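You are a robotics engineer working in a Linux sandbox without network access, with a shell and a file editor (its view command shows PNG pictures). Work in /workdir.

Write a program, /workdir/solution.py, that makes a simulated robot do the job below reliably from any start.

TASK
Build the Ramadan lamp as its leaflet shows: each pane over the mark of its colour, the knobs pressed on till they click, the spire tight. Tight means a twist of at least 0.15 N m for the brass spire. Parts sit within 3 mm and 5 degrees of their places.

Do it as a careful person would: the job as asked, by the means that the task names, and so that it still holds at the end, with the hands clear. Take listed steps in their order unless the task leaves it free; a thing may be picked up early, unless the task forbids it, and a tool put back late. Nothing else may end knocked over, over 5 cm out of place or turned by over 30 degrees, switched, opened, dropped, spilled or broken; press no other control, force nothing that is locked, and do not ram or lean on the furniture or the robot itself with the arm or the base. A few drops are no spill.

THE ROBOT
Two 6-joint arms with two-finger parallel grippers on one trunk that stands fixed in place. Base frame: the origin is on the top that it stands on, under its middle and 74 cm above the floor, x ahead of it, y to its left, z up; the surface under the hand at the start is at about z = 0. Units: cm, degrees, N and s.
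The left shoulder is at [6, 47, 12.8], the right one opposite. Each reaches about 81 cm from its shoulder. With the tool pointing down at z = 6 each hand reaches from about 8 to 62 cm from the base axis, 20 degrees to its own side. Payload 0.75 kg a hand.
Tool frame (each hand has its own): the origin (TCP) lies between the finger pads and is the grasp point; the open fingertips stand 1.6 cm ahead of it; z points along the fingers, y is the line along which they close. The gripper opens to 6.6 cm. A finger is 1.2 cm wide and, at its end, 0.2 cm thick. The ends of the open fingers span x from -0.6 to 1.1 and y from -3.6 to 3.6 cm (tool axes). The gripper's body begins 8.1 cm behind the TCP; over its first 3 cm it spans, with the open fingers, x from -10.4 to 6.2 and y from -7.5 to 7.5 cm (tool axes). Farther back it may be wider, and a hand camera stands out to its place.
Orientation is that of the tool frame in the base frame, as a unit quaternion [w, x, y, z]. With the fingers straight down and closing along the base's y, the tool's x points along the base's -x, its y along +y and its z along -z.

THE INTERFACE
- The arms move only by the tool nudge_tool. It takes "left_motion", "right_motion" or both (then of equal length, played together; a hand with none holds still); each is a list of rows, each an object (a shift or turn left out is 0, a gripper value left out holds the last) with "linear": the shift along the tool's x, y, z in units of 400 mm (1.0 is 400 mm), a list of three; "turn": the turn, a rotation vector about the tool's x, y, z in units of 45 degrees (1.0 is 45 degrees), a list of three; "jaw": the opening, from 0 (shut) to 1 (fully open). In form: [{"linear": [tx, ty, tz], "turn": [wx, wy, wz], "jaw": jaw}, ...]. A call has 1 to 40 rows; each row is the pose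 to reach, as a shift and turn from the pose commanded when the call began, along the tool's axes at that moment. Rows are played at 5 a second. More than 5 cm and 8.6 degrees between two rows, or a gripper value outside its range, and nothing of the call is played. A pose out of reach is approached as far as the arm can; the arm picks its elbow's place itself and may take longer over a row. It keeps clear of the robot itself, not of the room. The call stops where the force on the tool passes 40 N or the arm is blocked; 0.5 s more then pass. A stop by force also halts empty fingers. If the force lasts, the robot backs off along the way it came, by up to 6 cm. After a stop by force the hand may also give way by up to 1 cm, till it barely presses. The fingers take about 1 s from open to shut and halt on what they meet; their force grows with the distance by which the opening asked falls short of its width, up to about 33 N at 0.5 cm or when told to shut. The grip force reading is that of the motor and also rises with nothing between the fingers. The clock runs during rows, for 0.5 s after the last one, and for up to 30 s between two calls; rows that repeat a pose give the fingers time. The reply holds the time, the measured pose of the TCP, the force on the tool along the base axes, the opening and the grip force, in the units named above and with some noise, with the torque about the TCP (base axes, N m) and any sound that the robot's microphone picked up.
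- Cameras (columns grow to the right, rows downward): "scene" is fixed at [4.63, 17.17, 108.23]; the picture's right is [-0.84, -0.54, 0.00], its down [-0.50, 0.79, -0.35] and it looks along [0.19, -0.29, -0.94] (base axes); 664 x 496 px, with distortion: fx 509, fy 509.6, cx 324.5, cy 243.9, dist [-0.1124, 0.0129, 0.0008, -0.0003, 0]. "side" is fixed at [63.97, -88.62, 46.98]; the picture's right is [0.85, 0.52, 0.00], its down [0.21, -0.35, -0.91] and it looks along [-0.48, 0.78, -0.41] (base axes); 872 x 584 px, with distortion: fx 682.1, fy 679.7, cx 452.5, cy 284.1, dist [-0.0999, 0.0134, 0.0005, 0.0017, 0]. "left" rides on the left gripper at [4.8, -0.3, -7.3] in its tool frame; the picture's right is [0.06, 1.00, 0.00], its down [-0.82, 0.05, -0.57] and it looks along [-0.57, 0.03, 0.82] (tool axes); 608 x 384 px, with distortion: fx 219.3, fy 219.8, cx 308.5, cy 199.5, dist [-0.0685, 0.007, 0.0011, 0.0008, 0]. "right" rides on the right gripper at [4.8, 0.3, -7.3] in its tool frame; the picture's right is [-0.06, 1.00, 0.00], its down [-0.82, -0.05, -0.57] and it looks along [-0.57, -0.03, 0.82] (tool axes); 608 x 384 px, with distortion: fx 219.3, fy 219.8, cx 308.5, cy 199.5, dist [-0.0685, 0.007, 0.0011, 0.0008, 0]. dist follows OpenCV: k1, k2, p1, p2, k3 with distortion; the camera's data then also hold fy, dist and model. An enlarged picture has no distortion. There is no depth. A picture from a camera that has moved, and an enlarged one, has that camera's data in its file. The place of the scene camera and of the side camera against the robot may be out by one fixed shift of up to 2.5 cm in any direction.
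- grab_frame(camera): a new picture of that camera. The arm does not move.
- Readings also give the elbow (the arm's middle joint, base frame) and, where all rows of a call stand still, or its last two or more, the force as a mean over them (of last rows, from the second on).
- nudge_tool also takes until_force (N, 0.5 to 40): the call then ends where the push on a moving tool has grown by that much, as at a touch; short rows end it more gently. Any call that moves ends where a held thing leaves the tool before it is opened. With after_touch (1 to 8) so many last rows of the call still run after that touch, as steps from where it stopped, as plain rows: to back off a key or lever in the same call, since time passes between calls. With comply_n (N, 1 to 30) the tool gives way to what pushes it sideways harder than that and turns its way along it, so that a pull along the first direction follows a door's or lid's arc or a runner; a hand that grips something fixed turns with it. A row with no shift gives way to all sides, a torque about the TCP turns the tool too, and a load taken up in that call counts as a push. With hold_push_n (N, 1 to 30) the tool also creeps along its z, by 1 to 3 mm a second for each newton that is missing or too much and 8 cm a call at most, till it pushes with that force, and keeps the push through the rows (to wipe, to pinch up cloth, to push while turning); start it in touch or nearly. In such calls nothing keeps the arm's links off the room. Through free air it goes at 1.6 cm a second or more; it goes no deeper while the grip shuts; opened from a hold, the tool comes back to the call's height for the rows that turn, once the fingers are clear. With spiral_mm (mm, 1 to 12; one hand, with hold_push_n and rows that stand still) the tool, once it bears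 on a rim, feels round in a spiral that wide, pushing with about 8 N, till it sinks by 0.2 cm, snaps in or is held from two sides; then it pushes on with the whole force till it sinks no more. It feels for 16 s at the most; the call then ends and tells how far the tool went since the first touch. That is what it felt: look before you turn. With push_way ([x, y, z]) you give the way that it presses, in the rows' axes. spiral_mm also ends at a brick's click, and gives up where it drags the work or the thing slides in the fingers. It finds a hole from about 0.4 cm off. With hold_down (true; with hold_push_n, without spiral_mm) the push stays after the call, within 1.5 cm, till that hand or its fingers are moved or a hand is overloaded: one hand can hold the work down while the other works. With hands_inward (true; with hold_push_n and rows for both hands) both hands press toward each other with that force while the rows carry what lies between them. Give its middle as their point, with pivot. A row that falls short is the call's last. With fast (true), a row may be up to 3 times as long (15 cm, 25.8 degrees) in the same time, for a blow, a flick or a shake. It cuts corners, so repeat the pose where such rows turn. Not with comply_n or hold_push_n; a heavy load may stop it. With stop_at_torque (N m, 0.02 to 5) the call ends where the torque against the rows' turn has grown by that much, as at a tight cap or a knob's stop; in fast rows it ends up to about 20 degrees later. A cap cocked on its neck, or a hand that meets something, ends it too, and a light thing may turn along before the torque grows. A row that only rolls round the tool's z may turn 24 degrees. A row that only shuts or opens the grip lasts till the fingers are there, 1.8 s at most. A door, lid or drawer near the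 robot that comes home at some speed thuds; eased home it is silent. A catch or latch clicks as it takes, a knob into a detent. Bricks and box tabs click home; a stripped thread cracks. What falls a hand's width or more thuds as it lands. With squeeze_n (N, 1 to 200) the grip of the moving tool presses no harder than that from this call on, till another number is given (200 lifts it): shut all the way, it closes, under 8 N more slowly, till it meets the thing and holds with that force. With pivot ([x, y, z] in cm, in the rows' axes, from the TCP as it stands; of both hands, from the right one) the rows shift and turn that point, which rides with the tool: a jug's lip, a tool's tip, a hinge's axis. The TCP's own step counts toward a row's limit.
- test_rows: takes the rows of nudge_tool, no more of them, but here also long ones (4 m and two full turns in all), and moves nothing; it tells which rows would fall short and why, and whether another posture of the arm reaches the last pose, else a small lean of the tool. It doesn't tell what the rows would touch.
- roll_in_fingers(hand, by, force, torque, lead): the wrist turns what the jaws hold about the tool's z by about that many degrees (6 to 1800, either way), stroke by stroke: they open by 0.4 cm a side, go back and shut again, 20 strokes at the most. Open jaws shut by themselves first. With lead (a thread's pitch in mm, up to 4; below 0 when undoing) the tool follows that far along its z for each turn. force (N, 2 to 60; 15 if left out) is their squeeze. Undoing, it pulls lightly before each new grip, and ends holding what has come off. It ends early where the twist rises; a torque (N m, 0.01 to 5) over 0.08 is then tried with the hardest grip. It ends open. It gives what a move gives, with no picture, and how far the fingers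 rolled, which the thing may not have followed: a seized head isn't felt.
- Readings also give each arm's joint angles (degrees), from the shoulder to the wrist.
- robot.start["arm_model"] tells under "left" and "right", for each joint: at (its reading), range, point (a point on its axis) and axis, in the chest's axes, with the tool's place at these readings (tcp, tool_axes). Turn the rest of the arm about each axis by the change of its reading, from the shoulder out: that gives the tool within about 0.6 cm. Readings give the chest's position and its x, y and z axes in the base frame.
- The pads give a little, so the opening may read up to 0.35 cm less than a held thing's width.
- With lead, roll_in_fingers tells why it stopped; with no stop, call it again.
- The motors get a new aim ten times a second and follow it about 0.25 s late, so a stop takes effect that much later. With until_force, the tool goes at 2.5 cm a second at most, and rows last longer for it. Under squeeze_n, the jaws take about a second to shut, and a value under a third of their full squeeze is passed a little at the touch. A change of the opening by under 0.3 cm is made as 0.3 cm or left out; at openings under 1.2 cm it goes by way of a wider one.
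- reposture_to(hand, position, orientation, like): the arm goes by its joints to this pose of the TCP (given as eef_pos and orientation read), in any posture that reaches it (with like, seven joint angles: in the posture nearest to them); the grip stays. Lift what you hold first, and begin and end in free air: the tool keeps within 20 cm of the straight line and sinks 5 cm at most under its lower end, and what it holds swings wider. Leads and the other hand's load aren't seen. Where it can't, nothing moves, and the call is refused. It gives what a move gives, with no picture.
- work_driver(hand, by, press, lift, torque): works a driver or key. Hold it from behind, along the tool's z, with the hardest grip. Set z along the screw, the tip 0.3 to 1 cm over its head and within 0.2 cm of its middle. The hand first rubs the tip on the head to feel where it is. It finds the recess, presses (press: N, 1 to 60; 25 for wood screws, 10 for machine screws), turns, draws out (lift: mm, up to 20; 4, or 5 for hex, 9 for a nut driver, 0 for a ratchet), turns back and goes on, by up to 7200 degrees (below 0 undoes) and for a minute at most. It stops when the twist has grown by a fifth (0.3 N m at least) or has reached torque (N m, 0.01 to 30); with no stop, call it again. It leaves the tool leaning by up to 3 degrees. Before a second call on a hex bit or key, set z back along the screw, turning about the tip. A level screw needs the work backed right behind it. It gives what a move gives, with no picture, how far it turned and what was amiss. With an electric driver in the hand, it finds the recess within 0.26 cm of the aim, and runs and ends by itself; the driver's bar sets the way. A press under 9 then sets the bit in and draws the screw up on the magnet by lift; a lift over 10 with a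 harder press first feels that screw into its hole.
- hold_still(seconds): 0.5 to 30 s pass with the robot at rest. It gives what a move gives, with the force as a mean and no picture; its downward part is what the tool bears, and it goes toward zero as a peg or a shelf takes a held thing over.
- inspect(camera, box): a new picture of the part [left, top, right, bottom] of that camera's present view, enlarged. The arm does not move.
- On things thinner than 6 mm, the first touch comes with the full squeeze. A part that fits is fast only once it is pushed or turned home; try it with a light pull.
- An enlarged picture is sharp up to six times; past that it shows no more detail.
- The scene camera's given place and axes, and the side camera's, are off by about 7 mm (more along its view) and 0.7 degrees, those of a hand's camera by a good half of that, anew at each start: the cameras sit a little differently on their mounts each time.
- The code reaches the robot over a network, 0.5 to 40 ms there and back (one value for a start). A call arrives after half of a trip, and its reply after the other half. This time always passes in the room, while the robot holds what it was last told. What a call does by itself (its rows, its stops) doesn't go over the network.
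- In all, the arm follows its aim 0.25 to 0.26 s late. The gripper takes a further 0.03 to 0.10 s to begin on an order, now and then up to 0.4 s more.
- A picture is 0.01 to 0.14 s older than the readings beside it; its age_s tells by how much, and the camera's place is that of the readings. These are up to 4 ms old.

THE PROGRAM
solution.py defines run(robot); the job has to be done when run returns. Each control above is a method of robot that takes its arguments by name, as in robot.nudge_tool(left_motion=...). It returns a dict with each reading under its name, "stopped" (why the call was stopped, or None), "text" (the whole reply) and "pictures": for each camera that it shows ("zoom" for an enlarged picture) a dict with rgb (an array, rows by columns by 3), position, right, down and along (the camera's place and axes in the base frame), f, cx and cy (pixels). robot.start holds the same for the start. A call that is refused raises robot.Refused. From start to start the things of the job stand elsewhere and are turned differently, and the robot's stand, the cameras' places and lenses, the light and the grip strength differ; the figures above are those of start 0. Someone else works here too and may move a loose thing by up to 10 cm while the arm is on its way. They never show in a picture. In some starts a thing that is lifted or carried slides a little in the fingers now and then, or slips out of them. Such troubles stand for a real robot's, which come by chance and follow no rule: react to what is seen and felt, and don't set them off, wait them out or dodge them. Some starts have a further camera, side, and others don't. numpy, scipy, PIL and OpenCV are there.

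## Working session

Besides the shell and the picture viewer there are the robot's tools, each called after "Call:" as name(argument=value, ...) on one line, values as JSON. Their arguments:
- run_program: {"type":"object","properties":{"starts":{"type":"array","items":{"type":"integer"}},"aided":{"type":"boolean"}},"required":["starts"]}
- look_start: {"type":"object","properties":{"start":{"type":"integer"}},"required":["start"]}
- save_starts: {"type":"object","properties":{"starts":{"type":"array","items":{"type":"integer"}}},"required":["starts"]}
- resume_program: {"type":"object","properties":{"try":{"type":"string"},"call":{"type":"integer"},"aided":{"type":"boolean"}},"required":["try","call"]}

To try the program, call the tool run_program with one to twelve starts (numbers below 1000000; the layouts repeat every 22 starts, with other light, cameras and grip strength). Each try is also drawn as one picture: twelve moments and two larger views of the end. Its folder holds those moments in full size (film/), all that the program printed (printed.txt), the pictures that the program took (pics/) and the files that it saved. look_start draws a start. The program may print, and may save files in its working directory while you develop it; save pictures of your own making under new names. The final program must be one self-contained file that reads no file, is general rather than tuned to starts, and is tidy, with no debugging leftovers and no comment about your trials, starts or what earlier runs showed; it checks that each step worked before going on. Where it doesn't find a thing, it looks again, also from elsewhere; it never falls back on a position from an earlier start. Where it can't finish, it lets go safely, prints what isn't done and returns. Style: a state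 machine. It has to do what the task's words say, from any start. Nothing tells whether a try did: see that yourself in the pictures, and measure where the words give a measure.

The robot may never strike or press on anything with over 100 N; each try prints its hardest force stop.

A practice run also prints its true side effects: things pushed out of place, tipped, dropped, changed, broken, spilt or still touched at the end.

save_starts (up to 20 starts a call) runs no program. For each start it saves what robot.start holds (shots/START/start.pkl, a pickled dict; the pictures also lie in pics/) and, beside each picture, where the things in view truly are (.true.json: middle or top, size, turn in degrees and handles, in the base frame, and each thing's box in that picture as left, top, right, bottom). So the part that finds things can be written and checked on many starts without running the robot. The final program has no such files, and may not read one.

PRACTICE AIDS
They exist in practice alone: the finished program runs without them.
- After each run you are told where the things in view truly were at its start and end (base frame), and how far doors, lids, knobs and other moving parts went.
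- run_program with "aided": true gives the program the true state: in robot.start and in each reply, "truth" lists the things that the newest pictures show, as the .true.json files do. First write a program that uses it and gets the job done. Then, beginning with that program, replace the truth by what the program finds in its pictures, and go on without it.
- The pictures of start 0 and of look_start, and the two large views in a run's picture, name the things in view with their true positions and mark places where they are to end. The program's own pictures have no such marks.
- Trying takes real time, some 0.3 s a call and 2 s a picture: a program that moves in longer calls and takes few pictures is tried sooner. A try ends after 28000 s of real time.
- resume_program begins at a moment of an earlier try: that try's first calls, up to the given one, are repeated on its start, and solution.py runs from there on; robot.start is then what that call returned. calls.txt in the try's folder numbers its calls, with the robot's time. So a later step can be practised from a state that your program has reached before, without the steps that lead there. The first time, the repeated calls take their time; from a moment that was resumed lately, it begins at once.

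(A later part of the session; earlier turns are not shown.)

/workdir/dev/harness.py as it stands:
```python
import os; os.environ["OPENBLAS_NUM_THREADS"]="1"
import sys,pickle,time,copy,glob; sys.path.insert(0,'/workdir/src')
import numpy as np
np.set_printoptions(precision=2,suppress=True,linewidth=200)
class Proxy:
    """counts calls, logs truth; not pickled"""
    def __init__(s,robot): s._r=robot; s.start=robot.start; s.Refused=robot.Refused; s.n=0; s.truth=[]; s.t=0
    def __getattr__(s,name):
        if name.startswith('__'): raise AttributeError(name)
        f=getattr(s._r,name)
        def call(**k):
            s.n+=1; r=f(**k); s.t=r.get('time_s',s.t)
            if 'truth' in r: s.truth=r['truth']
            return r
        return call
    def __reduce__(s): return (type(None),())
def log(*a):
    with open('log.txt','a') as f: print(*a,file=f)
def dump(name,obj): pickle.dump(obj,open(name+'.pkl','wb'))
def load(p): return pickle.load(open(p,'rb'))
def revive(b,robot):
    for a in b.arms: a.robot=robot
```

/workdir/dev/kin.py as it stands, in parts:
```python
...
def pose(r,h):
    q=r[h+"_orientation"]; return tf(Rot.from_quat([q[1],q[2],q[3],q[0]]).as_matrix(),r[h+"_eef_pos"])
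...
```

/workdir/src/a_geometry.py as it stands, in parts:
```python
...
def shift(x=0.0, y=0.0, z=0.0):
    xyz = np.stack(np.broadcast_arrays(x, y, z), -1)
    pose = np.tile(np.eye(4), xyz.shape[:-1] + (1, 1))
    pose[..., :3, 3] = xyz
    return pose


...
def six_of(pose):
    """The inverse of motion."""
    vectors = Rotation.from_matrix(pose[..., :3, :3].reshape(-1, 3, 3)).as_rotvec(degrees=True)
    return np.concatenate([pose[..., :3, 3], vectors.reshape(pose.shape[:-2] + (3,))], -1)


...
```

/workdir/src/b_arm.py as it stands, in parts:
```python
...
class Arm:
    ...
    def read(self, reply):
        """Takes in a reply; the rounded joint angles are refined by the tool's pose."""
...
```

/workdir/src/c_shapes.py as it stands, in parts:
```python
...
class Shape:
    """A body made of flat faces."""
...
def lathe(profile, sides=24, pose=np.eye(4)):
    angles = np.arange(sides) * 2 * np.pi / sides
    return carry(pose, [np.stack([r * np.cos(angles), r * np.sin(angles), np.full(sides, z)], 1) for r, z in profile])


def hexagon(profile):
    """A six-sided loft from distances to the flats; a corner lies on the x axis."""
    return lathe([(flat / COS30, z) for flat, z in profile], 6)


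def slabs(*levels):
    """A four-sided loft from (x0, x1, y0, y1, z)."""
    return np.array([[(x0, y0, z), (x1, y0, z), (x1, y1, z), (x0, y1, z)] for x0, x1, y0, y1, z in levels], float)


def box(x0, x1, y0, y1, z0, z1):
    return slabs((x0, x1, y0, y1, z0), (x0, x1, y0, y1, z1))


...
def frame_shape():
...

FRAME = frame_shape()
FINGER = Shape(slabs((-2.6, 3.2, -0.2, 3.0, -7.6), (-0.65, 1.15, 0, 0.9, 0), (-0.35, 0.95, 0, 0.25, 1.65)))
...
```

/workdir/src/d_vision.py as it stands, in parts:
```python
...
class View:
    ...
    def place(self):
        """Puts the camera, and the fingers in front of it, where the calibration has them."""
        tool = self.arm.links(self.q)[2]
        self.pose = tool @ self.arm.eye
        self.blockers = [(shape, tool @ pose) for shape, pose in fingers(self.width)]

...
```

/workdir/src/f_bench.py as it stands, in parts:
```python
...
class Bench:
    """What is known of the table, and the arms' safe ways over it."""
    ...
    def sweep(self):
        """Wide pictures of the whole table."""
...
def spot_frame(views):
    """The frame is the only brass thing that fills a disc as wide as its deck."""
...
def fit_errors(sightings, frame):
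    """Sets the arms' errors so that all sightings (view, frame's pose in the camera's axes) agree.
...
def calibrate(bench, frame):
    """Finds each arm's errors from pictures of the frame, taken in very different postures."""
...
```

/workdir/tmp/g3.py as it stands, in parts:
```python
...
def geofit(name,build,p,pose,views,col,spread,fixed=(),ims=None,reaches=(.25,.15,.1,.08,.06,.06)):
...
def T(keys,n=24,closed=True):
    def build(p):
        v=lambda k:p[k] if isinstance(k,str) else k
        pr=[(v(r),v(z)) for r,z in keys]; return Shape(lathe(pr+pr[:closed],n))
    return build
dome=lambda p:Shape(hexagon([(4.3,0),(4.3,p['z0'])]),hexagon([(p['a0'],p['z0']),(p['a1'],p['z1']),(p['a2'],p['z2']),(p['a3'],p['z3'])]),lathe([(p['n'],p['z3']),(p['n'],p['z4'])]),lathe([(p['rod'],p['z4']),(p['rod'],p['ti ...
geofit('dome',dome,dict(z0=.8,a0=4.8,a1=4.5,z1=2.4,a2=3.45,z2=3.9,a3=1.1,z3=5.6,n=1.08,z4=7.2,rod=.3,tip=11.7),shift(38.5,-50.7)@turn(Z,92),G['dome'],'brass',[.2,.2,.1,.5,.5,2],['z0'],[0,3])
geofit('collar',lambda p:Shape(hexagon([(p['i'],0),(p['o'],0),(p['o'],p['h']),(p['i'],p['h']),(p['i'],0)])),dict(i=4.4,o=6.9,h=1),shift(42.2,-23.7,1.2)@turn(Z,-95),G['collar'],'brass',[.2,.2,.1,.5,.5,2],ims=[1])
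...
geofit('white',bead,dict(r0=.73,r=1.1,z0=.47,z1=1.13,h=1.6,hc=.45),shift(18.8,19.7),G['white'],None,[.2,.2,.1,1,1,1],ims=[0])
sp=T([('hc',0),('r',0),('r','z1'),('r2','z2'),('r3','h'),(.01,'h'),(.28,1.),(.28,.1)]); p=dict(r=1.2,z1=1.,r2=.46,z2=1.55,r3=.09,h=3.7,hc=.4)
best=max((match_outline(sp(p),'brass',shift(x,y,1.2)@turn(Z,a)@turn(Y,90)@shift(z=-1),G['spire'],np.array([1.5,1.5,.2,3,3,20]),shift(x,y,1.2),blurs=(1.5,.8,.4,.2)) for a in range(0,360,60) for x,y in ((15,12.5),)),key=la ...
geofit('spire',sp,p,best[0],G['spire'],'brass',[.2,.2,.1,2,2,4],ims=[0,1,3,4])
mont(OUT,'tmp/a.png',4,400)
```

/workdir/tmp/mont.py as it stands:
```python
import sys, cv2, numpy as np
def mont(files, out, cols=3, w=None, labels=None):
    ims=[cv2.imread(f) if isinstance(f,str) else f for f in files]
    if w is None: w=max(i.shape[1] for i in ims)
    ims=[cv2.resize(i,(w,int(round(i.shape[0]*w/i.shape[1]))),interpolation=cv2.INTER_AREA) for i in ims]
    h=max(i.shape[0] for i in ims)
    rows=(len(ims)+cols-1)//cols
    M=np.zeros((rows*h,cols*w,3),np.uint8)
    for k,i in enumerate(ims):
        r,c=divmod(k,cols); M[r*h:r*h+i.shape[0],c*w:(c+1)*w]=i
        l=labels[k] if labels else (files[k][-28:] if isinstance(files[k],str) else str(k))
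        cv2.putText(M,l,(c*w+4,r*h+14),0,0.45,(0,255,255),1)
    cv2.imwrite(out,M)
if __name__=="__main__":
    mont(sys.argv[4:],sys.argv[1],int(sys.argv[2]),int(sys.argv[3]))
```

View /workdir/tmp/a.png

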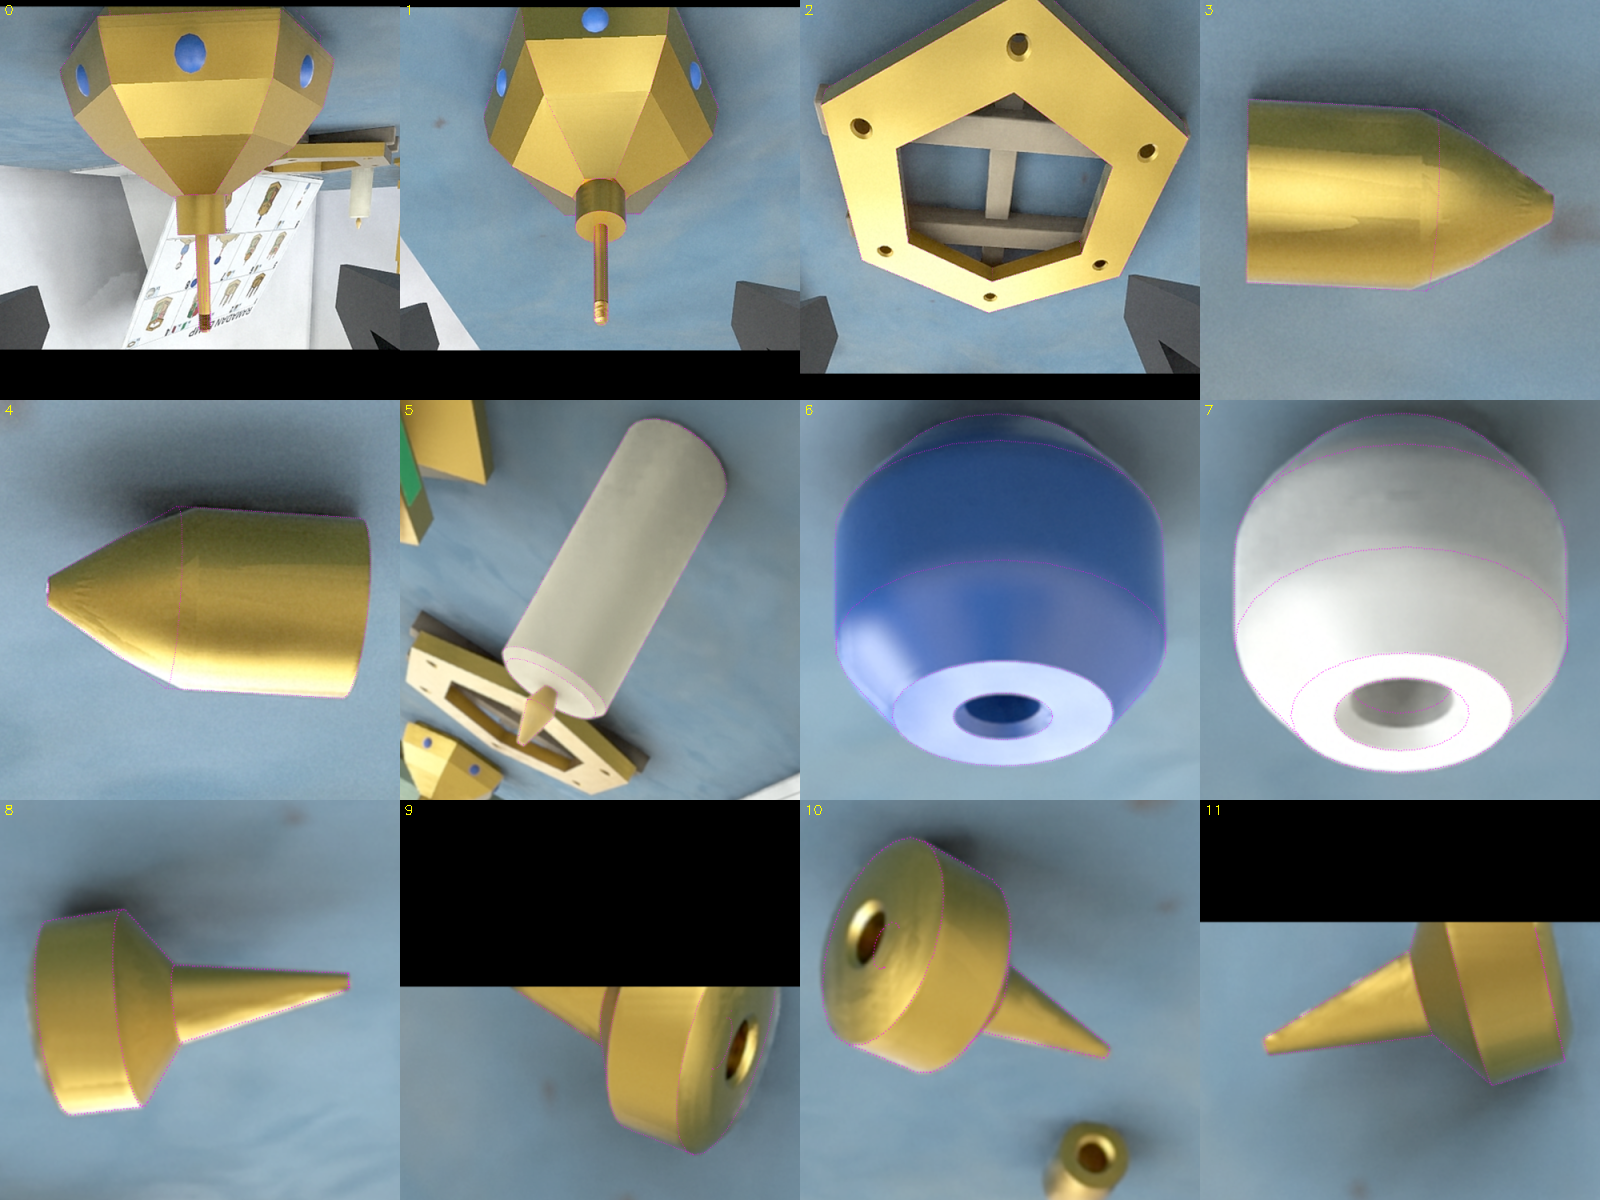

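```bash
cd /workdir; python3 - <<'E'
s=open('tmp/g3.py').read()
a=s.index("geofit('dome'"); b=s.index("sp=T(")
s=s[:a]+s[b:]
s=s.replace("sp=T([('hc',0),('r',0),('r','z1')","sp=T([('hc',0),('r0',0),('r','z0'),('r','z1')").replace("p=dict(r=1.2,z1=1.,r2=.46,z2=1.55,r3=.09,h=3.7,hc=.4)","p=dict(r0=.9,z0=.25,r=1.25,z1=1.25,r2=.49,z2=1.85,r3=.1,h=4.05,hc=.42)").replace("ims=[0,1,3,4])","ims=[0,1,3],reaches=(.25,.2,.15,.15,.1,.08,.06,.06))").replace("'tmp/a.png',4,400","'tmp/a.png',3,400")
open('tmp/g4.py','w').write(s)
s=open('src/c_shapes.py').read()
s=s[:s.index("FRAME = frame_shape()")]+'''def bored(profile, bore, chamfer, depth):
    """A turned part with a chamfered hole in its underside."""
    inside = [(bore, depth), (bore, chamfer - bore), (chamfer, 0)]
    return Shape(lathe(inside[2:] + profile + inside))


FRAME = frame_shape()
CANDLE = Shape(lathe([(1.3, 0), (1.5, 0.2), (1.5, 6.8), (1.3, 7), (0.2, 7), (0.4, 7.55), (0.1, 8.6)]))
PANE = Shape(box(-2.7, 2.7, -0.15, 0.15, 0, 9))
COLLAR = Shape(hexagon([(4.4, 0), (6.9, 0), (6.9, 1), (4.4, 1), (4.4, 0)]))
KNOB = bored([(0.65, 0), (0.65, 1.42), (0.1, 2.4), (0.01, 2.4)], 0.28, 0.37, 1.0)
DOME = Shape(hexagon([(4.1, 0), (4.3, 0.7)]), hexagon([(4.8, 0.7), (4.5, 2.4), (3.5, 3.8), (1.1, 5.6)]),
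             lathe([(1.1, 5.6), (1.1, 7.2)]), lathe([(0.3, 7.2), (0.3, 11.6), (0.2, 11.7)], 12))
BLUE_BEAD = bored([(1, 0), (1.5, 0.6), (1.5, 1.6), (1, 2.2), (0.45, 2.2)], 0.33, 0.45, 2.08)
WHITE_BEAD = bored([(0.73, 0), (1.1, 0.46), (1.1, 1.14), (0.73, 1.6), (0.45, 1.6)], 0.33, 0.45, 1.48)
SPIRE = bored([(0.9, 0), (1.25, 0.25), (1.25, 1.25), (0.49, 1.85), (0.1, 4.05), (0.01, 4.05)], 0.3, 0.42, 1.0)

PAD = np.array([0.33, 0.0, 1.55])  # the middle of the fingertips in the tool's axes
FINGER = slabs((-1.9, 1.9, 0.8, 2.75, -7.4), (-2.7, 3.0, 0.65, 2.85, -5.0), (-2.15, 2.2, 0.45, 2.5, -3.3),
               (-0.15, 0.83, 0, 0.2, PAD[2]))
FINGERS = {1: Shape(FINGER), -1: Shape((FINGER * (1, -1, 1))[:, ::-1])}
PALM = Shape(box(-2, 2, -7.5, 7.5, -10, -7.4), box(-3, 3, -7.5, 7.5, -10, -9), box(-3.8, 3, -3, 3, -20, -9),
             box(-10.6, -3.8, -2.3, 2.3, -13.5, -8.6), box(2, 6.3, -0.8, 0.8, -9.4, -7.2))


def fingers(width):
    """The two fingers as (shape, pose in the tool's axes)."""
    return [(shape, shift(y=side * width / 2)) for side, shape in FINGERS.items()]
'''
open('src/c_shapes.py','w').write(s)
E
python3 tmp/g4.py
cat > solution.py <<'E'
import sys; sys.path.insert(0,'/workdir/dev')
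from harness import *
import f_bench
from f_bench import *
def run(robot):
    robot=Proxy(robot); b=Bench(robot); S=[]
    m0=f_bench.measure_frame
    def m(v,p,*a):
        r=m0(v,p,*a); log(robot.n,six_of(inv(p)@r[0]),round(r[1],2)); S.append((v,inv(v.pose)@r[0])); return r
    f_bench.measure_frame=m
    views=b.sweep()
    F=spot_frame(views); log(six_of(F)); S.clear()
    F,mis=calibrate(b,F); log('CAL',six_of(F)[[0,1,5]],len(mis),mis.max()*10,time.process_time())
    dump('cal',(b,views,F,S,robot.n))
E
```

```text
0.6921788332413654
spire {'r0': 0.901, 'z0': 0.242, 'r': 1.256, 'z1': 1.246, 'r2': 0.491, 'z2': 1.836, 'r3': 0.097, 'h': 4.03, 'hc': 0.42} [13.11 10.95  1.29] tilt 89.9 in 0.82 off 0.02
```

View /workdir/tmp/a.png

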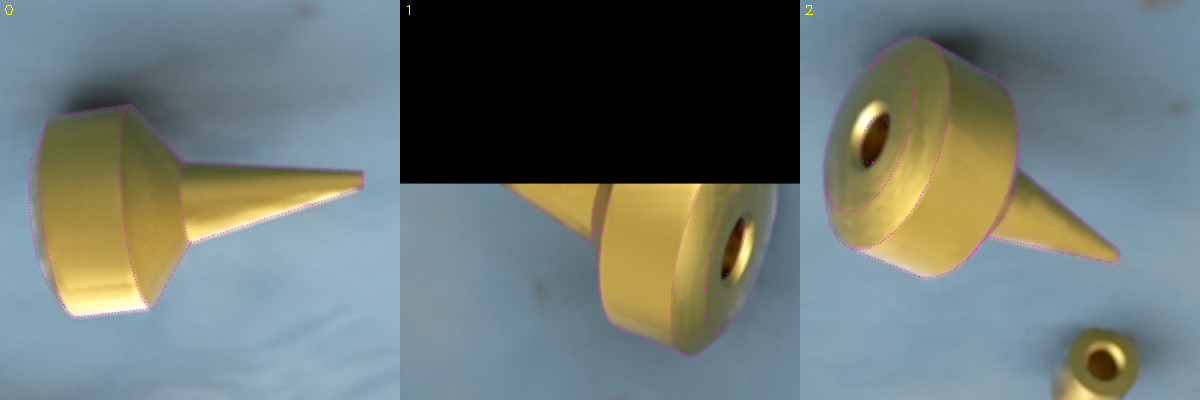

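```bash
cd /workdir; sed -i 's/(1.25, 0.25), (1.25, 1.25), (0.49, 1.85), (0.1, 4.05), (0.01, 4.05)/(1.25, 0.24), (1.25, 1.24), (0.49, 1.83), (0.1, 4.02), (0.01, 4.02)/' src/c_shapes.py
```

```text
(no output)
```

Call:
run_program(starts=[1,2,3,4,5,6,7,8,9,10,11])

```text
start 1: the program ran to its end; ended at 152 s after 78 calls; force stops 0; side effects: none; picture: runs/016_start1/film.png
truly, at the start (base frame, cm): six-sided frame middle [32.7, -1.4, 7.3], turned -89.0 degrees; battery candle middle [41.2, 12.9, 4.3], turned 76.0 degrees; red pane middle [32.1, 32.9, 5.7], turned -3.0 degrees; green pane middle [31.4, 20.4, 5.7], turned -3.0 degrees; red pane middle [31.9, 28.7, 5.7], turned -3.0 degrees; green pane middle [31.1, 16.2, 5.7], turned -3.0 degrees; red pane middle [31.6, 24.5, 5.7], turned -3.0 degrees; green pane middle [30.8, 12.0, 5.7], turned -3.0 degrees; six-sided collar middle [40.9, -22.3, 1.7], turned -89.0 degrees; brass dome middle [45.0, -42.1, 5.9], turned -14.0 degrees; large blue bead middle [40.4, 20.1, 1.1], turned 45.0 degrees; small white bead middle [22.6, 10.6, 0.8], turned 36.0 degrees; corner knob middle [9.4, 3.6, 0.6], turned 158.0 degrees; corner knob middle [18.7, -4.0, 0.6], turned -118.0 degrees; corner knob middle [29.2, -13.2, 1.9], turned -73.0 degrees; corner knob middle [47.1, 4.3, 0.6], turned 125.0 degrees
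truly, at the end (base frame, cm): six-sided frame middle [32.7, -1.4, 7.3], turned -89.0 degrees; battery candle middle [41.2, 12.9, 4.3], turned 76.0 degrees; red pane middle [32.1, 32.9, 5.7], turned -3.0 degrees; green pane middle [31.4, 20.4, 5.7], turned -3.0 degrees; red pane middle [31.9, 28.7, 5.7], turned -3.0 degrees; green pane middle [31.1, 16.2, 5.7], turned -3.0 degrees; red pane middle [31.6, 24.5, 5.7], turned -3.0 degrees; green pane middle [30.8, 12.0, 5.7], turned -3.0 degrees; six-sided collar middle [40.9, -22.3, 1.7], turned -89.0 degrees; brass dome middle [45.0, -42.1, 5.9], turned -14.0 degrees; large blue bead middle [40.4, 20.1, 1.1], turned 45.0 degrees; small white bead middle [22.6, 10.6, 0.8], turned 36.0 degrees; corner knob middle [9.4, 3.6, 0.6], turned 158.0 degrees; corner knob middle [18.7, -4.0, 0.6], turned -118.0 degrees; corner knob middle [29.2, -13.2, 1.9], turned -73.0 degrees; corner knob middle [47.1, 4.3, 0.6], turned 125.0 degrees

start 2: the program ran to its end; ended at 161 s after 78 calls; force stops 0; side effects: none; picture: runs/016_start2/film.png
truly, at the start (base frame, cm): six-sided frame middle [38.5, -11.6, 7.3], turned 1.0 degrees; battery candle middle [30.7, 26.2, 4.3], turned -163.0 degrees; red pane middle [47.5, 26.8, 5.7], turned -20.0 degrees; green pane middle [43.1, 15.0, 5.7], turned -20.0 degrees; red pane middle [46.0, 22.9, 5.7], turned -20.0 degrees; green pane middle [41.6, 11.0, 5.7], turned -20.0 degrees; red pane middle [44.6, 18.9, 5.7], turned -20.0 degrees; green pane middle [40.2, 7.1, 5.7], turned -20.0 degrees; six-sided collar middle [40.4, -32.5, 1.7], turned -98.0 degrees; brass dome middle [41.6, -55.7, 5.9], turned 108.0 degrees; large blue bead middle [32.4,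 16.5, 1.1], turned -90.0 degrees; small white bead middle [16.5, 14.5, 0.8], turned -141.0 degrees; corner knob middle [11.6, -22.3, 0.6], turned 73.0 degrees; corner knob middle [22.9, 1.1, 0.6], turned -19.0 degrees; corner knob middle [25.5, -17.1, 0.6], turned 114.0 degrees; corner knob middle [18.7, -11.8, 0.6], turned -11.0 degrees
truly, at the end (base frame, cm): six-sided frame middle [38.5, -11.6, 7.3], turned 1.0 degrees; battery candle middle [30.7, 26.2, 4.3], turned -163.0 degrees; red pane middle [47.5, 26.8, 5.7], turned -20.0 degrees; green pane middle [43.1, 15.0, 5.7], turned -20.0 degrees; red pane middle [46.0, 22.9, 5.7], turned -20.0 degrees; green pane middle [41.6, 11.0, 5.7], turned -20.0 degrees; red pane middle [44.6, 18.9, 5.7], turned -20.0 degrees; green pane middle [40.2, 7.1, 5.7], turned -20.0 degrees; six-sided collar middle [40.4, -32.5, 1.7], turned -98.0 degrees; brass dome middle [41.6, -55.7, 5.9], turned 108.0 degrees; large blue bead middle [32.4, 16.5, 1.1], turned -90.0 degrees; small white bead middle [16.5, 14.5, 0.8], turned -141.0 degrees; corner knob middle [11.6, -22.3, 0.6], turned 73.0 degrees; corner knob middle [22.9, 1.1, 0.6], turned -19.0 degrees; corner knob middle [25.5, -17.1, 0.6], turned 114.0 degrees; corner knob middle [18.7, -11.8, 0.6], turned -11.0 degrees

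start 3: the program ran to its end; ended at 148 s after 78 calls; force stops 0; side effects: none; picture: runs/016_start3/film.png
truly, at the start (base frame, cm): six-sided frame middle [19.8, 6.6, 7.3], turned -28.0 degrees; battery candle middle [9.6, 30.6, 4.3], turned 31.0 degrees; red pane middle [38.8, 37.1, 5.7], turned -7.0 degrees; green pane middle [37.3, 24.6, 5.7], turned -7.0 degrees; red pane middle [38.3, 33.0, 5.7], turned -7.0 degrees; green pane middle [36.7, 20.4, 5.7], turned -7.0 degrees; red pane middle [37.8, 28.8, 5.7], turned -7.0 degrees; green pane middle [36.2, 16.3, 5.7], turned -7.0 degrees; six-sided collar middle [41.5, -21.0, 1.7], turned -90.0 degrees; brass dome middle [46.2, -38.0, 5.9], turned -41.0 degrees; large blue bead middle [42.5, 0.9, 1.1], turned -37.0 degrees; small white bead middle [34.4, 1.8, 0.8], turned 53.0 degrees; corner knob middle [12.2, -12.8, 0.6], turned 0.0 degrees; corner knob middle [15.5, -31.4, 1.8], turned -86.0 degrees; corner knob middle [26.7, -33.6, 0.6], turned 17.0 degrees; corner knob middle [38.9, -6.6, 0.6], turned -49.0 degrees
truly, at the end (base frame, cm): six-sided frame middle [19.8, 6.6, 7.3], turned -28.0 degrees; battery candle middle [9.6, 30.6, 4.3], turned 31.0 degrees; red pane middle [38.8, 37.1, 5.7], turned -7.0 degrees; green pane middle [37.3, 24.6, 5.7], turned -7.0 degrees; red pane middle [38.3, 33.0, 5.7], turned -7.0 degrees; green pane middle [36.7, 20.4, 5.7], turned -7.0 degrees; red pane middle [37.8, 28.8, 5.7], turned -7.0 degrees; green pane middle [36.2, 16.3, 5.7], turned -7.0 degrees; six-sided collar middle [41.5, -21.0, 1.7], turned -90.0 degrees; brass dome middle [46.2, -38.0, 5.9], turned -41.0 degrees; large blue bead middle [42.5, 0.9, 1.1],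 turned -37.0 degrees; small white bead middle [34.4, 1.8, 0.8], turned 53.0 degrees; corner knob middle [12.2, -12.8, 0.6], turned 0.0 degrees; corner knob middle [15.5, -31.4, 1.8], turned -86.0 degrees; corner knob middle [26.7, -33.6, 0.6], turned 17.0 degrees; corner knob middle [38.9, -6.6, 0.6], turned -49.0 degrees

start 4: the program ran to its end; ended at 147 s after 78 calls; force stops 0; side effects: none; picture: runs/016_start4/film.png
truly, at the start (base frame, cm): six-sided frame middle [16.7, -1.5, 7.3], turned 91.0 degrees; battery candle middle [36.0, 3.4, 4.3], turned -79.0 degrees; red pane middle [29.5, 39.3, 5.7], turned 0.0 degrees; green pane middle [29.5, 26.7, 5.7], turned 0.0 degrees; red pane middle [29.5, 35.1, 5.7], turned 0.0 degrees; green pane middle [29.4, 22.5, 5.7], turned 0.0 degrees; red pane middle [29.5, 30.9, 5.7], turned 0.0 degrees; green pane middle [29.4, 18.3, 5.7], turned 0.0 degrees; six-sided collar middle [36.5, -19.5, 1.7], turned -85.0 degrees; brass dome middle [30.8, -37.1, 5.9], turned -179.0 degrees; large blue bead middle [23.6, 10.9, 1.1], turned -1.0 degrees; small white bead middle [20.3, 48.5, 0.8], turned 144.0 degrees; corner knob middle [28.3, 5.7, 0.6], turned 29.0 degrees; corner knob middle [12.3, -31.7, 0.6], turned -119.0 degrees; corner knob middle [31.6, -2.1, 0.6], turned 93.0 degrees; corner knob middle [6.0, -9.0, 0.6], turned 154.0 degrees
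truly, at the end (base frame, cm): six-sided frame middle [16.7, -1.5, 7.3], turned 91.0 degrees; battery candle middle [36.0, 3.4, 4.3], turned -79.0 degrees; red pane middle [29.5, 39.3, 5.7], turned 0.0 degrees; green pane middle [29.5, 26.7, 5.7], turned 0.0 degrees; red pane middle [29.5, 35.1, 5.7], turned 0.0 degrees; green pane middle [29.4, 22.5, 5.7], turned 0.0 degrees; red pane middle [29.5, 30.9, 5.7], turned 0.0 degrees; green pane middle [29.4, 18.3, 5.7], turned 0.0 degrees; six-sided collar middle [36.5, -19.5, 1.7], turned -85.0 degrees; brass dome middle [30.8, -37.1, 5.9], turned -179.0 degrees; large blue bead middle [23.6, 10.9, 1.1], turned -1.0 degrees; small white bead middle [20.3, 48.5, 0.8], turned 144.0 degrees; corner knob middle [28.3, 5.7, 0.6], turned 29.0 degrees; corner knob middle [12.3, -31.7, 0.6], turned -119.0 degrees; corner knob middle [31.6, -2.1, 0.6], turned 93.0 degrees; corner knob middle [6.0, -9.0, 0.6], turned 154.0 degrees

start 5: the program ran to its end; ended at 152 s after 78 calls; force stops 0; side effects: none; picture: runs/016_start5/film.png
truly, at the start (base frame, cm): six-sided frame middle [27.4, 10.0, 7.3], turned 2.0 degrees; battery candle middle [26.8, 25.5, 4.3], turned -31.0 degrees; red pane middle [44.6, 47.1, 5.7], turned -12.0 degrees; green pane middle [41.8, 34.8, 5.7], turned -12.0 degrees; red pane middle [43.7, 43.0, 5.7], turned -12.0 degrees; green pane middle [40.9, 30.7, 5.7], turned -12.0 degrees; red pane middle [42.7, 38.9, 5.7], turned -12.0 degrees; green pane middle [40.0, 26.6, 5.7], turned -12.0 degrees; six-sided collar middle [38.3, -8.7, 1.7], turned -82.0 degrees; brass dome middle [45.8, -31.6, 5.9], turned -75.0 degrees; large blue bead middle [41.2, 13.8, 1.1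], turned -19.0 degrees; small white bead middle [38.9, 54.7, 0.8], turned -160.0 degrees; corner knob middle [8.7, 1.5, 0.6], turned -173.0 degrees; corner knob middle [40.4, 18.7, 0.6], turned -136.0 degrees; corner knob middle [28.1, -23.3, 0.6], turned 49.0 degrees; corner knob middle [11.4, -23.3, 0.6], turned 121.0 degrees
truly, at the end (base frame, cm): six-sided frame middle [27.4, 10.0, 7.3], turned 2.0 degrees; battery candle middle [26.8, 25.5, 4.3], turned -31.0 degrees; red pane middle [44.6, 47.1, 5.7], turned -12.0 degrees; green pane middle [41.8, 34.8, 5.7], turned -12.0 degrees; red pane middle [43.7, 43.0, 5.7], turned -12.0 degrees; green pane middle [40.9, 30.7, 5.7], turned -12.0 degrees; red pane middle [42.7, 38.9, 5.7], turned -12.0 degrees; green pane middle [40.0, 26.6, 5.7], turned -12.0 degrees; six-sided collar middle [38.3, -8.7, 1.7], turned -82.0 degrees; brass dome middle [45.8, -31.6, 5.9], turned -75.0 degrees; large blue bead middle [41.2, 13.8, 1.1], turned -19.0 degrees; small white bead middle [38.9, 54.7, 0.8], turned -160.0 degrees; corner knob middle [8.7, 1.5, 0.6], turned -173.0 degrees; corner knob middle [40.4, 18.7, 0.6], turned -136.0 degrees; corner knob middle [28.1, -23.3, 0.6], turned 49.0 degrees; corner knob middle [11.4, -23.3, 0.6], turned 121.0 degrees

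start 6: the program ran to its end; ended at 153 s after 77 calls; force stops 0; side effects: none; picture: runs/016_start6/film.png
truly, at the start (base frame, cm): six-sided frame middle [30.4, -2.9, 7.3], turned 174.0 degrees; battery candle middle [13.1, 6.8, 4.3], turned -98.0 degrees; red pane middle [32.6, 34.1, 5.7], turned 0.0 degrees; green pane middle [32.7, 21.5, 5.7], turned 0.0 degrees; red pane middle [32.6, 29.9, 5.7], turned 0.0 degrees; green pane middle [32.7, 17.3, 5.7], turned 0.0 degrees; red pane middle [32.7, 25.7, 5.7], turned 0.0 degrees; green pane middle [32.8, 13.1, 5.7], turned 0.0 degrees; six-sided collar middle [36.2, -30.9, 1.7], turned -101.0 degrees; brass dome middle [29.7, -55.7, 5.9], turned -113.0 degrees; large blue bead middle [16.6, -1.7, 1.1], turned 1.0 degrees; small white bead middle [17.1, -10.4, 0.8], turned 86.0 degrees; corner knob middle [39.9, -16.4, 0.6], turned 7.0 degrees; corner knob middle [12.5, -6.6, 0.6], turned 121.0 degrees; corner knob middle [21.5, -15.4, 0.6], turned -165.0 degrees; corner knob middle [-2.2, -27.9, 0.6], turned 54.0 degrees
truly, at the end (base frame, cm): six-sided frame middle [30.4, -2.9, 7.3], turned 174.0 degrees; battery candle middle [13.1, 6.8, 4.3], turned -98.0 degrees; red pane middle [32.6, 34.1, 5.7], turned 0.0 degrees; green pane middle [32.7, 21.5, 5.7], turned 0.0 degrees; red pane middle [32.6, 29.9, 5.7], turned 0.0 degrees; green pane middle [32.7, 17.3, 5.7], turned 0.0 degrees; red pane middle [32.7, 25.7, 5.7], turned 0.0 degrees; green pane middle [32.8, 13.1, 5.7], turned 0.0 degrees; six-sided collar middle [36.2, -30.9, 1.7], turned -101.0 degrees; brass dome middle [29.7, -55.7, 5.9], turned -113.0 degrees; large blue bead middle [16.6, -1.7, 1.1], turned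 1.0 degrees; small white bead middle [17.1, -10.4, 0.8], turned 86.0 degrees; corner knob middle [39.9, -16.4, 0.6], turned 7.0 degrees; corner knob middle [12.5, -6.6, 0.6], turned 121.0 degrees; corner knob middle [21.5, -15.4, 0.6], turned -165.0 degrees; corner knob middle [-2.2, -27.9, 0.6], turned 54.0 degrees

start 7: the program ran to its end; ended at 148 s after 77 calls; force stops 0; side effects: none; picture: runs/016_start7/film.png
truly, at the start (base frame, cm): six-sided frame middle [31.4, 8.2, 7.3], turned -91.0 degrees; battery candle middle [13.7, 13.4, 4.3], turned -160.0 degrees; red pane middle [33.1, 44.7, 5.7], turned 12.0 degrees; green pane middle [35.9, 32.3, 5.7], turned 12.0 degrees; red pane middle [34.0, 40.6, 5.7], turned 12.0 degrees; green pane middle [36.8, 28.2, 5.7], turned 12.0 degrees; red pane middle [34.9, 36.4, 5.7], turned 12.0 degrees; green pane middle [37.7, 24.1, 5.7], turned 12.0 degrees; six-sided collar middle [40.1, -10.4, 1.7], turned -91.0 degrees; brass dome middle [42.7, -28.2, 5.9], turned 87.0 degrees; large blue bead middle [46.5, 19.7, 1.1], turned -2.0 degrees; small white bead middle [57.9, 41.9, 0.8], turned -6.0 degrees; corner knob middle [49.1, 4.2, 0.6], turned -89.0 degrees; corner knob middle [15.7, -35.2, 0.6], turned -130.0 degrees; corner knob middle [28.4, -36.8, 0.6], turned -67.0 degrees; corner knob middle [19.0, -13.2, 0.6], turned 72.0 degrees
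truly, at the end (base frame, cm): six-sided frame middle [31.4, 8.2, 7.3], turned -91.0 degrees; battery candle middle [13.7, 13.4, 4.3], turned -160.0 degrees; red pane middle [33.1, 44.7, 5.7], turned 12.0 degrees; green pane middle [35.9, 32.3, 5.7], turned 12.0 degrees; red pane middle [34.0, 40.6, 5.7], turned 12.0 degrees; green pane middle [36.8, 28.2, 5.7], turned 12.0 degrees; red pane middle [34.9, 36.4, 5.7], turned 12.0 degrees; green pane middle [37.7, 24.1, 5.7], turned 12.0 degrees; six-sided collar middle [40.1, -10.4, 1.7], turned -91.0 degrees; brass dome middle [42.7, -28.2, 5.9], turned 87.0 degrees; large blue bead middle [46.5, 19.7, 1.1], turned -2.0 degrees; small white bead middle [57.9, 41.9, 0.8], turned -6.0 degrees; corner knob middle [49.1, 4.2, 0.6], turned -89.0 degrees; corner knob middle [15.7, -35.2, 0.6], turned -130.0 degrees; corner knob middle [28.4, -36.8, 0.6], turned -67.0 degrees; corner knob middle [19.0, -13.2, 0.6], turned 72.0 degrees

start 8: the program ran to its end; ended at 139 s after 76 calls; force stops 0; side effects: none; picture: runs/016_start8/film.png
truly, at the start (base frame, cm): six-sided frame middle [33.4, -1.4, 7.3], turned -88.0 degrees; battery candle middle [10.6, -9.9, 4.3], turned -73.0 degrees; red pane middle [34.0, 40.8, 5.7], turned 9.0 degrees; green pane middle [35.9, 28.4, 5.7], turned 9.0 degrees; red pane middle [34.6, 36.7, 5.7], turned 9.0 degrees; green pane middle [36.5, 24.2, 5.7], turned 9.0 degrees; red pane middle [35.2, 32.5, 5.7], turned 9.0 degrees; green pane middle [37.1, 20.1, 5.7], turned 9.0 degrees; six-sided collar middle [41.0, -24.1, 1.7], turned -95.0 degrees; brass dome middle [31.4, -51.7, 5.9], turned 165.0 degrees; large blue bead middle [47.1, 11.9, 1.1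], turned -169.0 degrees; small white bead middle [49.2, 33.7, 0.8], turned 72.0 degrees; corner knob middle [38.3, 14.7, 0.6], turned 176.0 degrees; corner knob middle [17.0, -3.7, 0.6], turned -55.0 degrees; corner knob middle [47.7, -1.4, 0.6], turned 142.0 degrees; corner knob middle [29.1, -27.2, 0.6], turned 16.0 degrees
truly, at the end (base frame, cm): six-sided frame middle [33.4, -1.4, 7.3], turned -88.0 degrees; battery candle middle [10.6, -9.9, 4.3], turned -73.0 degrees; red pane middle [34.0, 40.8, 5.7], turned 9.0 degrees; green pane middle [35.9, 28.4, 5.7], turned 9.0 degrees; red pane middle [34.6, 36.7, 5.7], turned 9.0 degrees; green pane middle [36.5, 24.2, 5.7], turned 9.0 degrees; red pane middle [35.2, 32.5, 5.7], turned 9.0 degrees; green pane middle [37.1, 20.1, 5.7], turned 9.0 degrees; six-sided collar middle [41.0, -24.1, 1.7], turned -95.0 degrees; brass dome middle [31.4, -51.7, 5.9], turned 165.0 degrees; large blue bead middle [47.1, 11.9, 1.1], turned -169.0 degrees; small white bead middle [49.2, 33.7, 0.8], turned 72.0 degrees; corner knob middle [38.3, 14.7, 0.6], turned 176.0 degrees; corner knob middle [17.0, -3.7, 0.6], turned -55.0 degrees; corner knob middle [47.7, -1.4, 0.6], turned 142.0 degrees; corner knob middle [29.1, -27.2, 0.6], turned 16.0 degrees

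start 9: the program ran to its end; ended at 150 s after 77 calls; force stops 0; side effects: none; picture: runs/016_start9/film.png
truly, at the start (base frame, cm): six-sided frame middle [32.9, 0.5, 7.3], turned -94.0 degrees; battery candle middle [35.1, 41.9, 4.3], turned -18.0 degrees; red pane middle [43.8, 37.3, 5.7], turned 13.0 degrees; green pane middle [46.7, 25.0, 5.7], turned 13.0 degrees; red pane middle [44.8, 33.2, 5.7], turned 13.0 degrees; green pane middle [47.6, 20.9, 5.7], turned 13.0 degrees; red pane middle [45.7, 29.1, 5.7], turned 13.0 degrees; green pane middle [48.6, 16.8, 5.7], turned 13.0 degrees; six-sided collar middle [41.1, -24.3, 1.7], turned -91.0 degrees; brass dome middle [39.4, -49.0, 5.9], turned -26.0 degrees; large blue bead middle [17.7, -4.8, 1.1], turned 50.0 degrees; small white bead middle [19.4, 38.0, 0.8], turned -175.0 degrees; corner knob middle [54.0, -30.5, 0.6], turned -151.0 degrees; corner knob middle [34.1, -11.9, 0.6], turned -170.0 degrees; corner knob middle [24.4, -35.4, 1.9], turned 85.0 degrees; corner knob middle [17.1, -15.0, 0.6], turned -24.0 degrees
truly, at the end (base frame, cm): six-sided frame middle [32.9, 0.5, 7.3], turned -94.0 degrees; battery candle middle [35.1, 41.9, 4.3], turned -18.0 degrees; red pane middle [43.8, 37.3, 5.7], turned 13.0 degrees; green pane middle [46.7, 25.0, 5.7], turned 13.0 degrees; red pane middle [44.8, 33.2, 5.7], turned 13.0 degrees; green pane middle [47.6, 20.9, 5.7], turned 13.0 degrees; red pane middle [45.7, 29.1, 5.7], turned 13.0 degrees; green pane middle [48.6, 16.8, 5.7], turned 13.0 degrees; six-sided collar middle [41.1, -24.3, 1.7], turned -91.0 degrees; brass dome middle [39.4, -49.0, 5.9], turned -26.0 degrees; large blue bead middle [17.7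, -4.8, 1.1], turned 50.0 degrees; small white bead middle [19.4, 38.0, 0.8], turned -175.0 degrees; corner knob middle [54.0, -30.5, 0.6], turned -151.0 degrees; corner knob middle [34.1, -11.9, 0.6], turned -170.0 degrees; corner knob middle [24.4, -35.4, 1.9], turned 85.0 degrees; corner knob middle [17.1, -15.0, 0.6], turned -24.0 degrees

start 10: the program ran to its end; ended at 141 s after 77 calls; force stops 0; side effects: none; picture: runs/016_start10/film.png
truly, at the start (base frame, cm): six-sided frame middle [29.8, 12.5, 7.3], turned 13.0 degrees; battery candle middle [24.4, 25.6, 4.3], turned 144.0 degrees; red pane middle [40.2, 47.1, 5.7], turned -9.0 degrees; green pane middle [38.3, 34.6, 5.7], turned -9.0 degrees; red pane middle [39.5, 42.9, 5.7], turned -9.0 degrees; green pane middle [37.6, 30.5, 5.7], turned -9.0 degrees; red pane middle [38.9, 38.8, 5.7], turned -9.0 degrees; green pane middle [37.0, 26.3, 5.7], turned -9.0 degrees; six-sided collar middle [42.3, -8.2, 1.7], turned -91.0 degrees; brass dome middle [36.0, -36.9, 5.9], turned -171.0 degrees; large blue bead middle [12.8, 30.3, 1.1], turned 160.0 degrees; small white bead middle [35.0, 57.5, 0.8], turned 7.0 degrees; corner knob middle [31.2, -17.7, 0.6], turned -168.0 degrees; corner knob middle [42.7, 6.4, 0.6], turned 139.0 degrees; corner knob middle [31.6, -4.7, 0.6], turned 14.0 degrees; corner knob middle [15.7, -8.5, 0.6], turned 61.0 degrees
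truly, at the end (base frame, cm): six-sided frame middle [29.8, 12.5, 7.3], turned 13.0 degrees; battery candle middle [24.4, 25.6, 4.3], turned 144.0 degrees; red pane middle [40.2, 47.1, 5.7], turned -9.0 degrees; green pane middle [38.3, 34.6, 5.7], turned -9.0 degrees; red pane middle [39.5, 42.9, 5.7], turned -9.0 degrees; green pane middle [37.6, 30.5, 5.7], turned -9.0 degrees; red pane middle [38.9, 38.8, 5.7], turned -9.0 degrees; green pane middle [37.0, 26.3, 5.7], turned -9.0 degrees; six-sided collar middle [42.3, -8.2, 1.7], turned -91.0 degrees; brass dome middle [36.0, -36.9, 5.9], turned -171.0 degrees; large blue bead middle [12.8, 30.3, 1.1], turned 160.0 degrees; small white bead middle [35.0, 57.5, 0.8], turned 7.0 degrees; corner knob middle [31.2, -17.7, 0.6], turned -168.0 degrees; corner knob middle [42.7, 6.4, 0.6], turned 139.0 degrees; corner knob middle [31.6, -4.7, 0.6], turned 14.0 degrees; corner knob middle [15.7, -8.5, 0.6], turned 61.0 degrees

start 11: the program ran to its end; ended at 155 s after 77 calls; force stops 0; side effects: none; picture: runs/016_start11/film.png
truly, at the start (base frame, cm): six-sided frame middle [28.0, 5.3, 7.3], turned -90.0 degrees; battery candle middle [20.3, 31.7, 4.3], turned 116.0 degrees; red pane middle [40.1, 42.9, 5.7], turned -7.0 degrees; green pane middle [38.6, 30.4, 5.7], turned -7.0 degrees; red pane middle [39.6, 38.7, 5.7], turned -7.0 degrees; green pane middle [38.2, 26.2, 5.7], turned -7.0 degrees; red pane middle [39.1, 34.5, 5.7], turned -7.0 degrees; green pane middle [37.7, 22.0, 5.7], turned -7.0 degrees; six-sided collar middle [33.6, -20.0, 1.7], turned -89.0 degrees; brass dome middle [30.5, -44.5, 5.9], turned 51.0 degrees; large blue bead middle [40.2, 7.7,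 1.1], turned -50.0 degrees; small white bead middle [11.0, 20.2, 0.8], turned -69.0 degrees; corner knob middle [12.2, 6.1, 0.6], turned -66.0 degrees; corner knob middle [5.8, -8.4, 0.6], turned -76.0 degrees; corner knob middle [15.0, -0.4, 0.6], turned -80.0 degrees; corner knob middle [43.9, -2.0, 0.6], turned 94.0 degrees
truly, at the end (base frame, cm): six-sided frame middle [28.0, 5.3, 7.3], turned -90.0 degrees; battery candle middle [20.3, 31.7, 4.3], turned 116.0 degrees; red pane middle [40.1, 42.9, 5.7], turned -7.0 degrees; green pane middle [38.6, 30.4, 5.7], turned -7.0 degrees; red pane middle [39.6, 38.7, 5.7], turned -7.0 degrees; green pane middle [38.2, 26.2, 5.7], turned -7.0 degrees; red pane middle [39.1, 34.5, 5.7], turned -7.0 degrees; green pane middle [37.7, 22.0, 5.7], turned -7.0 degrees; six-sided collar middle [33.6, -20.0, 1.7], turned -89.0 degrees; brass dome middle [30.5, -44.5, 5.9], turned 51.0 degrees; large blue bead middle [40.2, 7.7, 1.1], turned -50.0 degrees; small white bead middle [11.0, 20.2, 0.8], turned -69.0 degrees; corner knob middle [12.2, 6.1, 0.6], turned -66.0 degrees; corner knob middle [5.8, -8.4, 0.6], turned -76.0 degrees; corner knob middle [15.0, -0.4, 0.6], turned -80.0 degrees; corner knob middle [43.9, -2.0, 0.6], turned 94.0 degrees
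```

```bash
cd /workdir; grep -H CAL runs/016_start*/log.txt
```

```text
runs/016_start1/log.txt:CAL [32.17 -1.24 31.33] 18 0.48918478170394963 8.714301139
runs/016_start10/log.txt:CAL [29.6  12.52 13.11] 18 0.3846673036564291 9.206718367
runs/016_start11/log.txt:CAL [28.21  5.84 30.56] 18 0.7425751054622107 9.004009538
runs/016_start2/log.txt:CAL [ 38.47 -11.57   0.12] 18 0.6721287619744711 10.746843497
runs/016_start3/log.txt:CAL [19.68  6.84 31.95] 18 1.3913830039154256 8.98078977
runs/016_start4/log.txt:CAL [16.84 -1.24 31.12] 18 0.30514557777085877 9.053285508
runs/016_start5/log.txt:CAL [26.99 10.01 62.33] 18 0.24256186842661992 9.046869428
runs/016_start6/log.txt:CAL [30.32 -2.97 -6.98] 18 0.4134841008698842 10.146083947
runs/016_start7/log.txt:CAL [31.06  8.37 29.57] 18 0.9482207507326765 9.099637918
runs/016_start8/log.txt:CAL [33.64 -1.26 31.87] 18 1.3764411127553662 8.749988039
runs/016_start9/log.txt:CAL [32.76  0.54 26.12] 18 0.4933913729584407 9.113925637
```

```bash
cd /workdir; cat > tmp/c1.py <<'E'
import sys; sys.path.insert(0,'/workdir/dev')
from show import *
from f_bench import *
for n in (3,8,7,11,2):
    b,views,F,S,_=load(f'runs/016_start{n}/cal.pkl')
    F,m=fit_errors(S,F); print(n,m*10); print(b.left.errors[1:3].ravel(),b.right.errors[1:3].ravel())
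    if n in(3,8):
        for v,s in S:
            v.place()
        k=m.argmax(); v=S[k][0]; print(k,v.q,six_of(inv(F)@v.pose@S[k][1]))
        print(open(f'runs/016_start{n}/log.txt').read().split('\n')[13+k])
E
python3 tmp/c1.py
```

```text
3 [0.27 0.32 0.16 0.58 0.33 0.12 0.55 0.41 0.41 0.37 0.78 1.39 0.26 0.57 0.31 0.27 0.53 0.56]
[ 0.24  0.97 -1.12 -0.15  0.66 -1.89  0.    0.33  0.95  1.3   0.45 -0.26] [-0.52  0.44 -0.25  2.22  0.4  -2.86  0.    0.1   0.22  0.87  0.5  -0.22]
11 [ -80.27   12.09   54.99    5.8   107.68 -133.87] [-0.2   0.03 -0.06  0.03  0.24  0.06]
65 [-0.14  0.05 -0.07  0.55  0.19  0.15] 0.85
8 [0.8  0.33 1.12 0.45 0.27 1.38 0.28 0.81 0.35 0.32 0.29 0.23 0.61 0.31 0.48 0.54 0.41 0.22]
[-0.78  0.6  -1.6   2.93 -0.26 -0.82  0.    0.32  1.68  1.    0.24 -0.32] [ 0.94  0.26 -0.83 -1.58 -1.8  -1.88 -0.    0.21  0.73  0.49  0.1   0.52]
5 [  33.9    39.01   38.58   35.56  107.26 -135.72] [-0.24  0.02 -0.16 -0.13  0.69 -0.16]
51 [-0.39  0.01 -0.27 -0.21  0.75 -0.06] 0.84
7 [0.1  0.1  0.18 0.08 0.1  0.09 0.22 0.08 0.15 0.18 0.34 0.59 0.21 0.88 0.7  0.3  0.23 0.95]
[ 0.82  0.19  1.67 -1.81  2.    1.53 -0.   -0.2  -1.62  0.42  0.54  0.03] [ 0.21  0.28  0.29  0.68 -0.51  5.38 -0.   -0.15 -0.2   0.1   0.03 -0.01]
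11 [0.74 0.54 0.36 0.2  0.37 0.36 0.21 0.29 0.4  0.52 0.21 0.16 0.47 0.13 0.2  0.35 0.41 0.22]
[ 0.15 -0.38  0.52  1.49  0.05  0.66  0.    0.01 -0.19  0.02  0.06 -0.05] [ 0.4  -0.37  0.2   1.19 -2.05  5.94  0.   -0.05 -0.31 -0.34 -0.12  0.4 ]
2 [0.09 0.09 0.12 0.13 0.06 0.14 0.21 0.15 0.12 0.23 0.59 0.34 0.35 0.67 0.41 0.25 0.17 0.28]
[-2.1   0.81  0.65  4.93 -0.56 -3.81 -0.   -0.16 -0.94  0.32  0.2   0.02] [-1.19  0.26 -0.09  2.41  1.46  1.71  0.    0.05  0.08 -0.01 -0.06  0.03]
```

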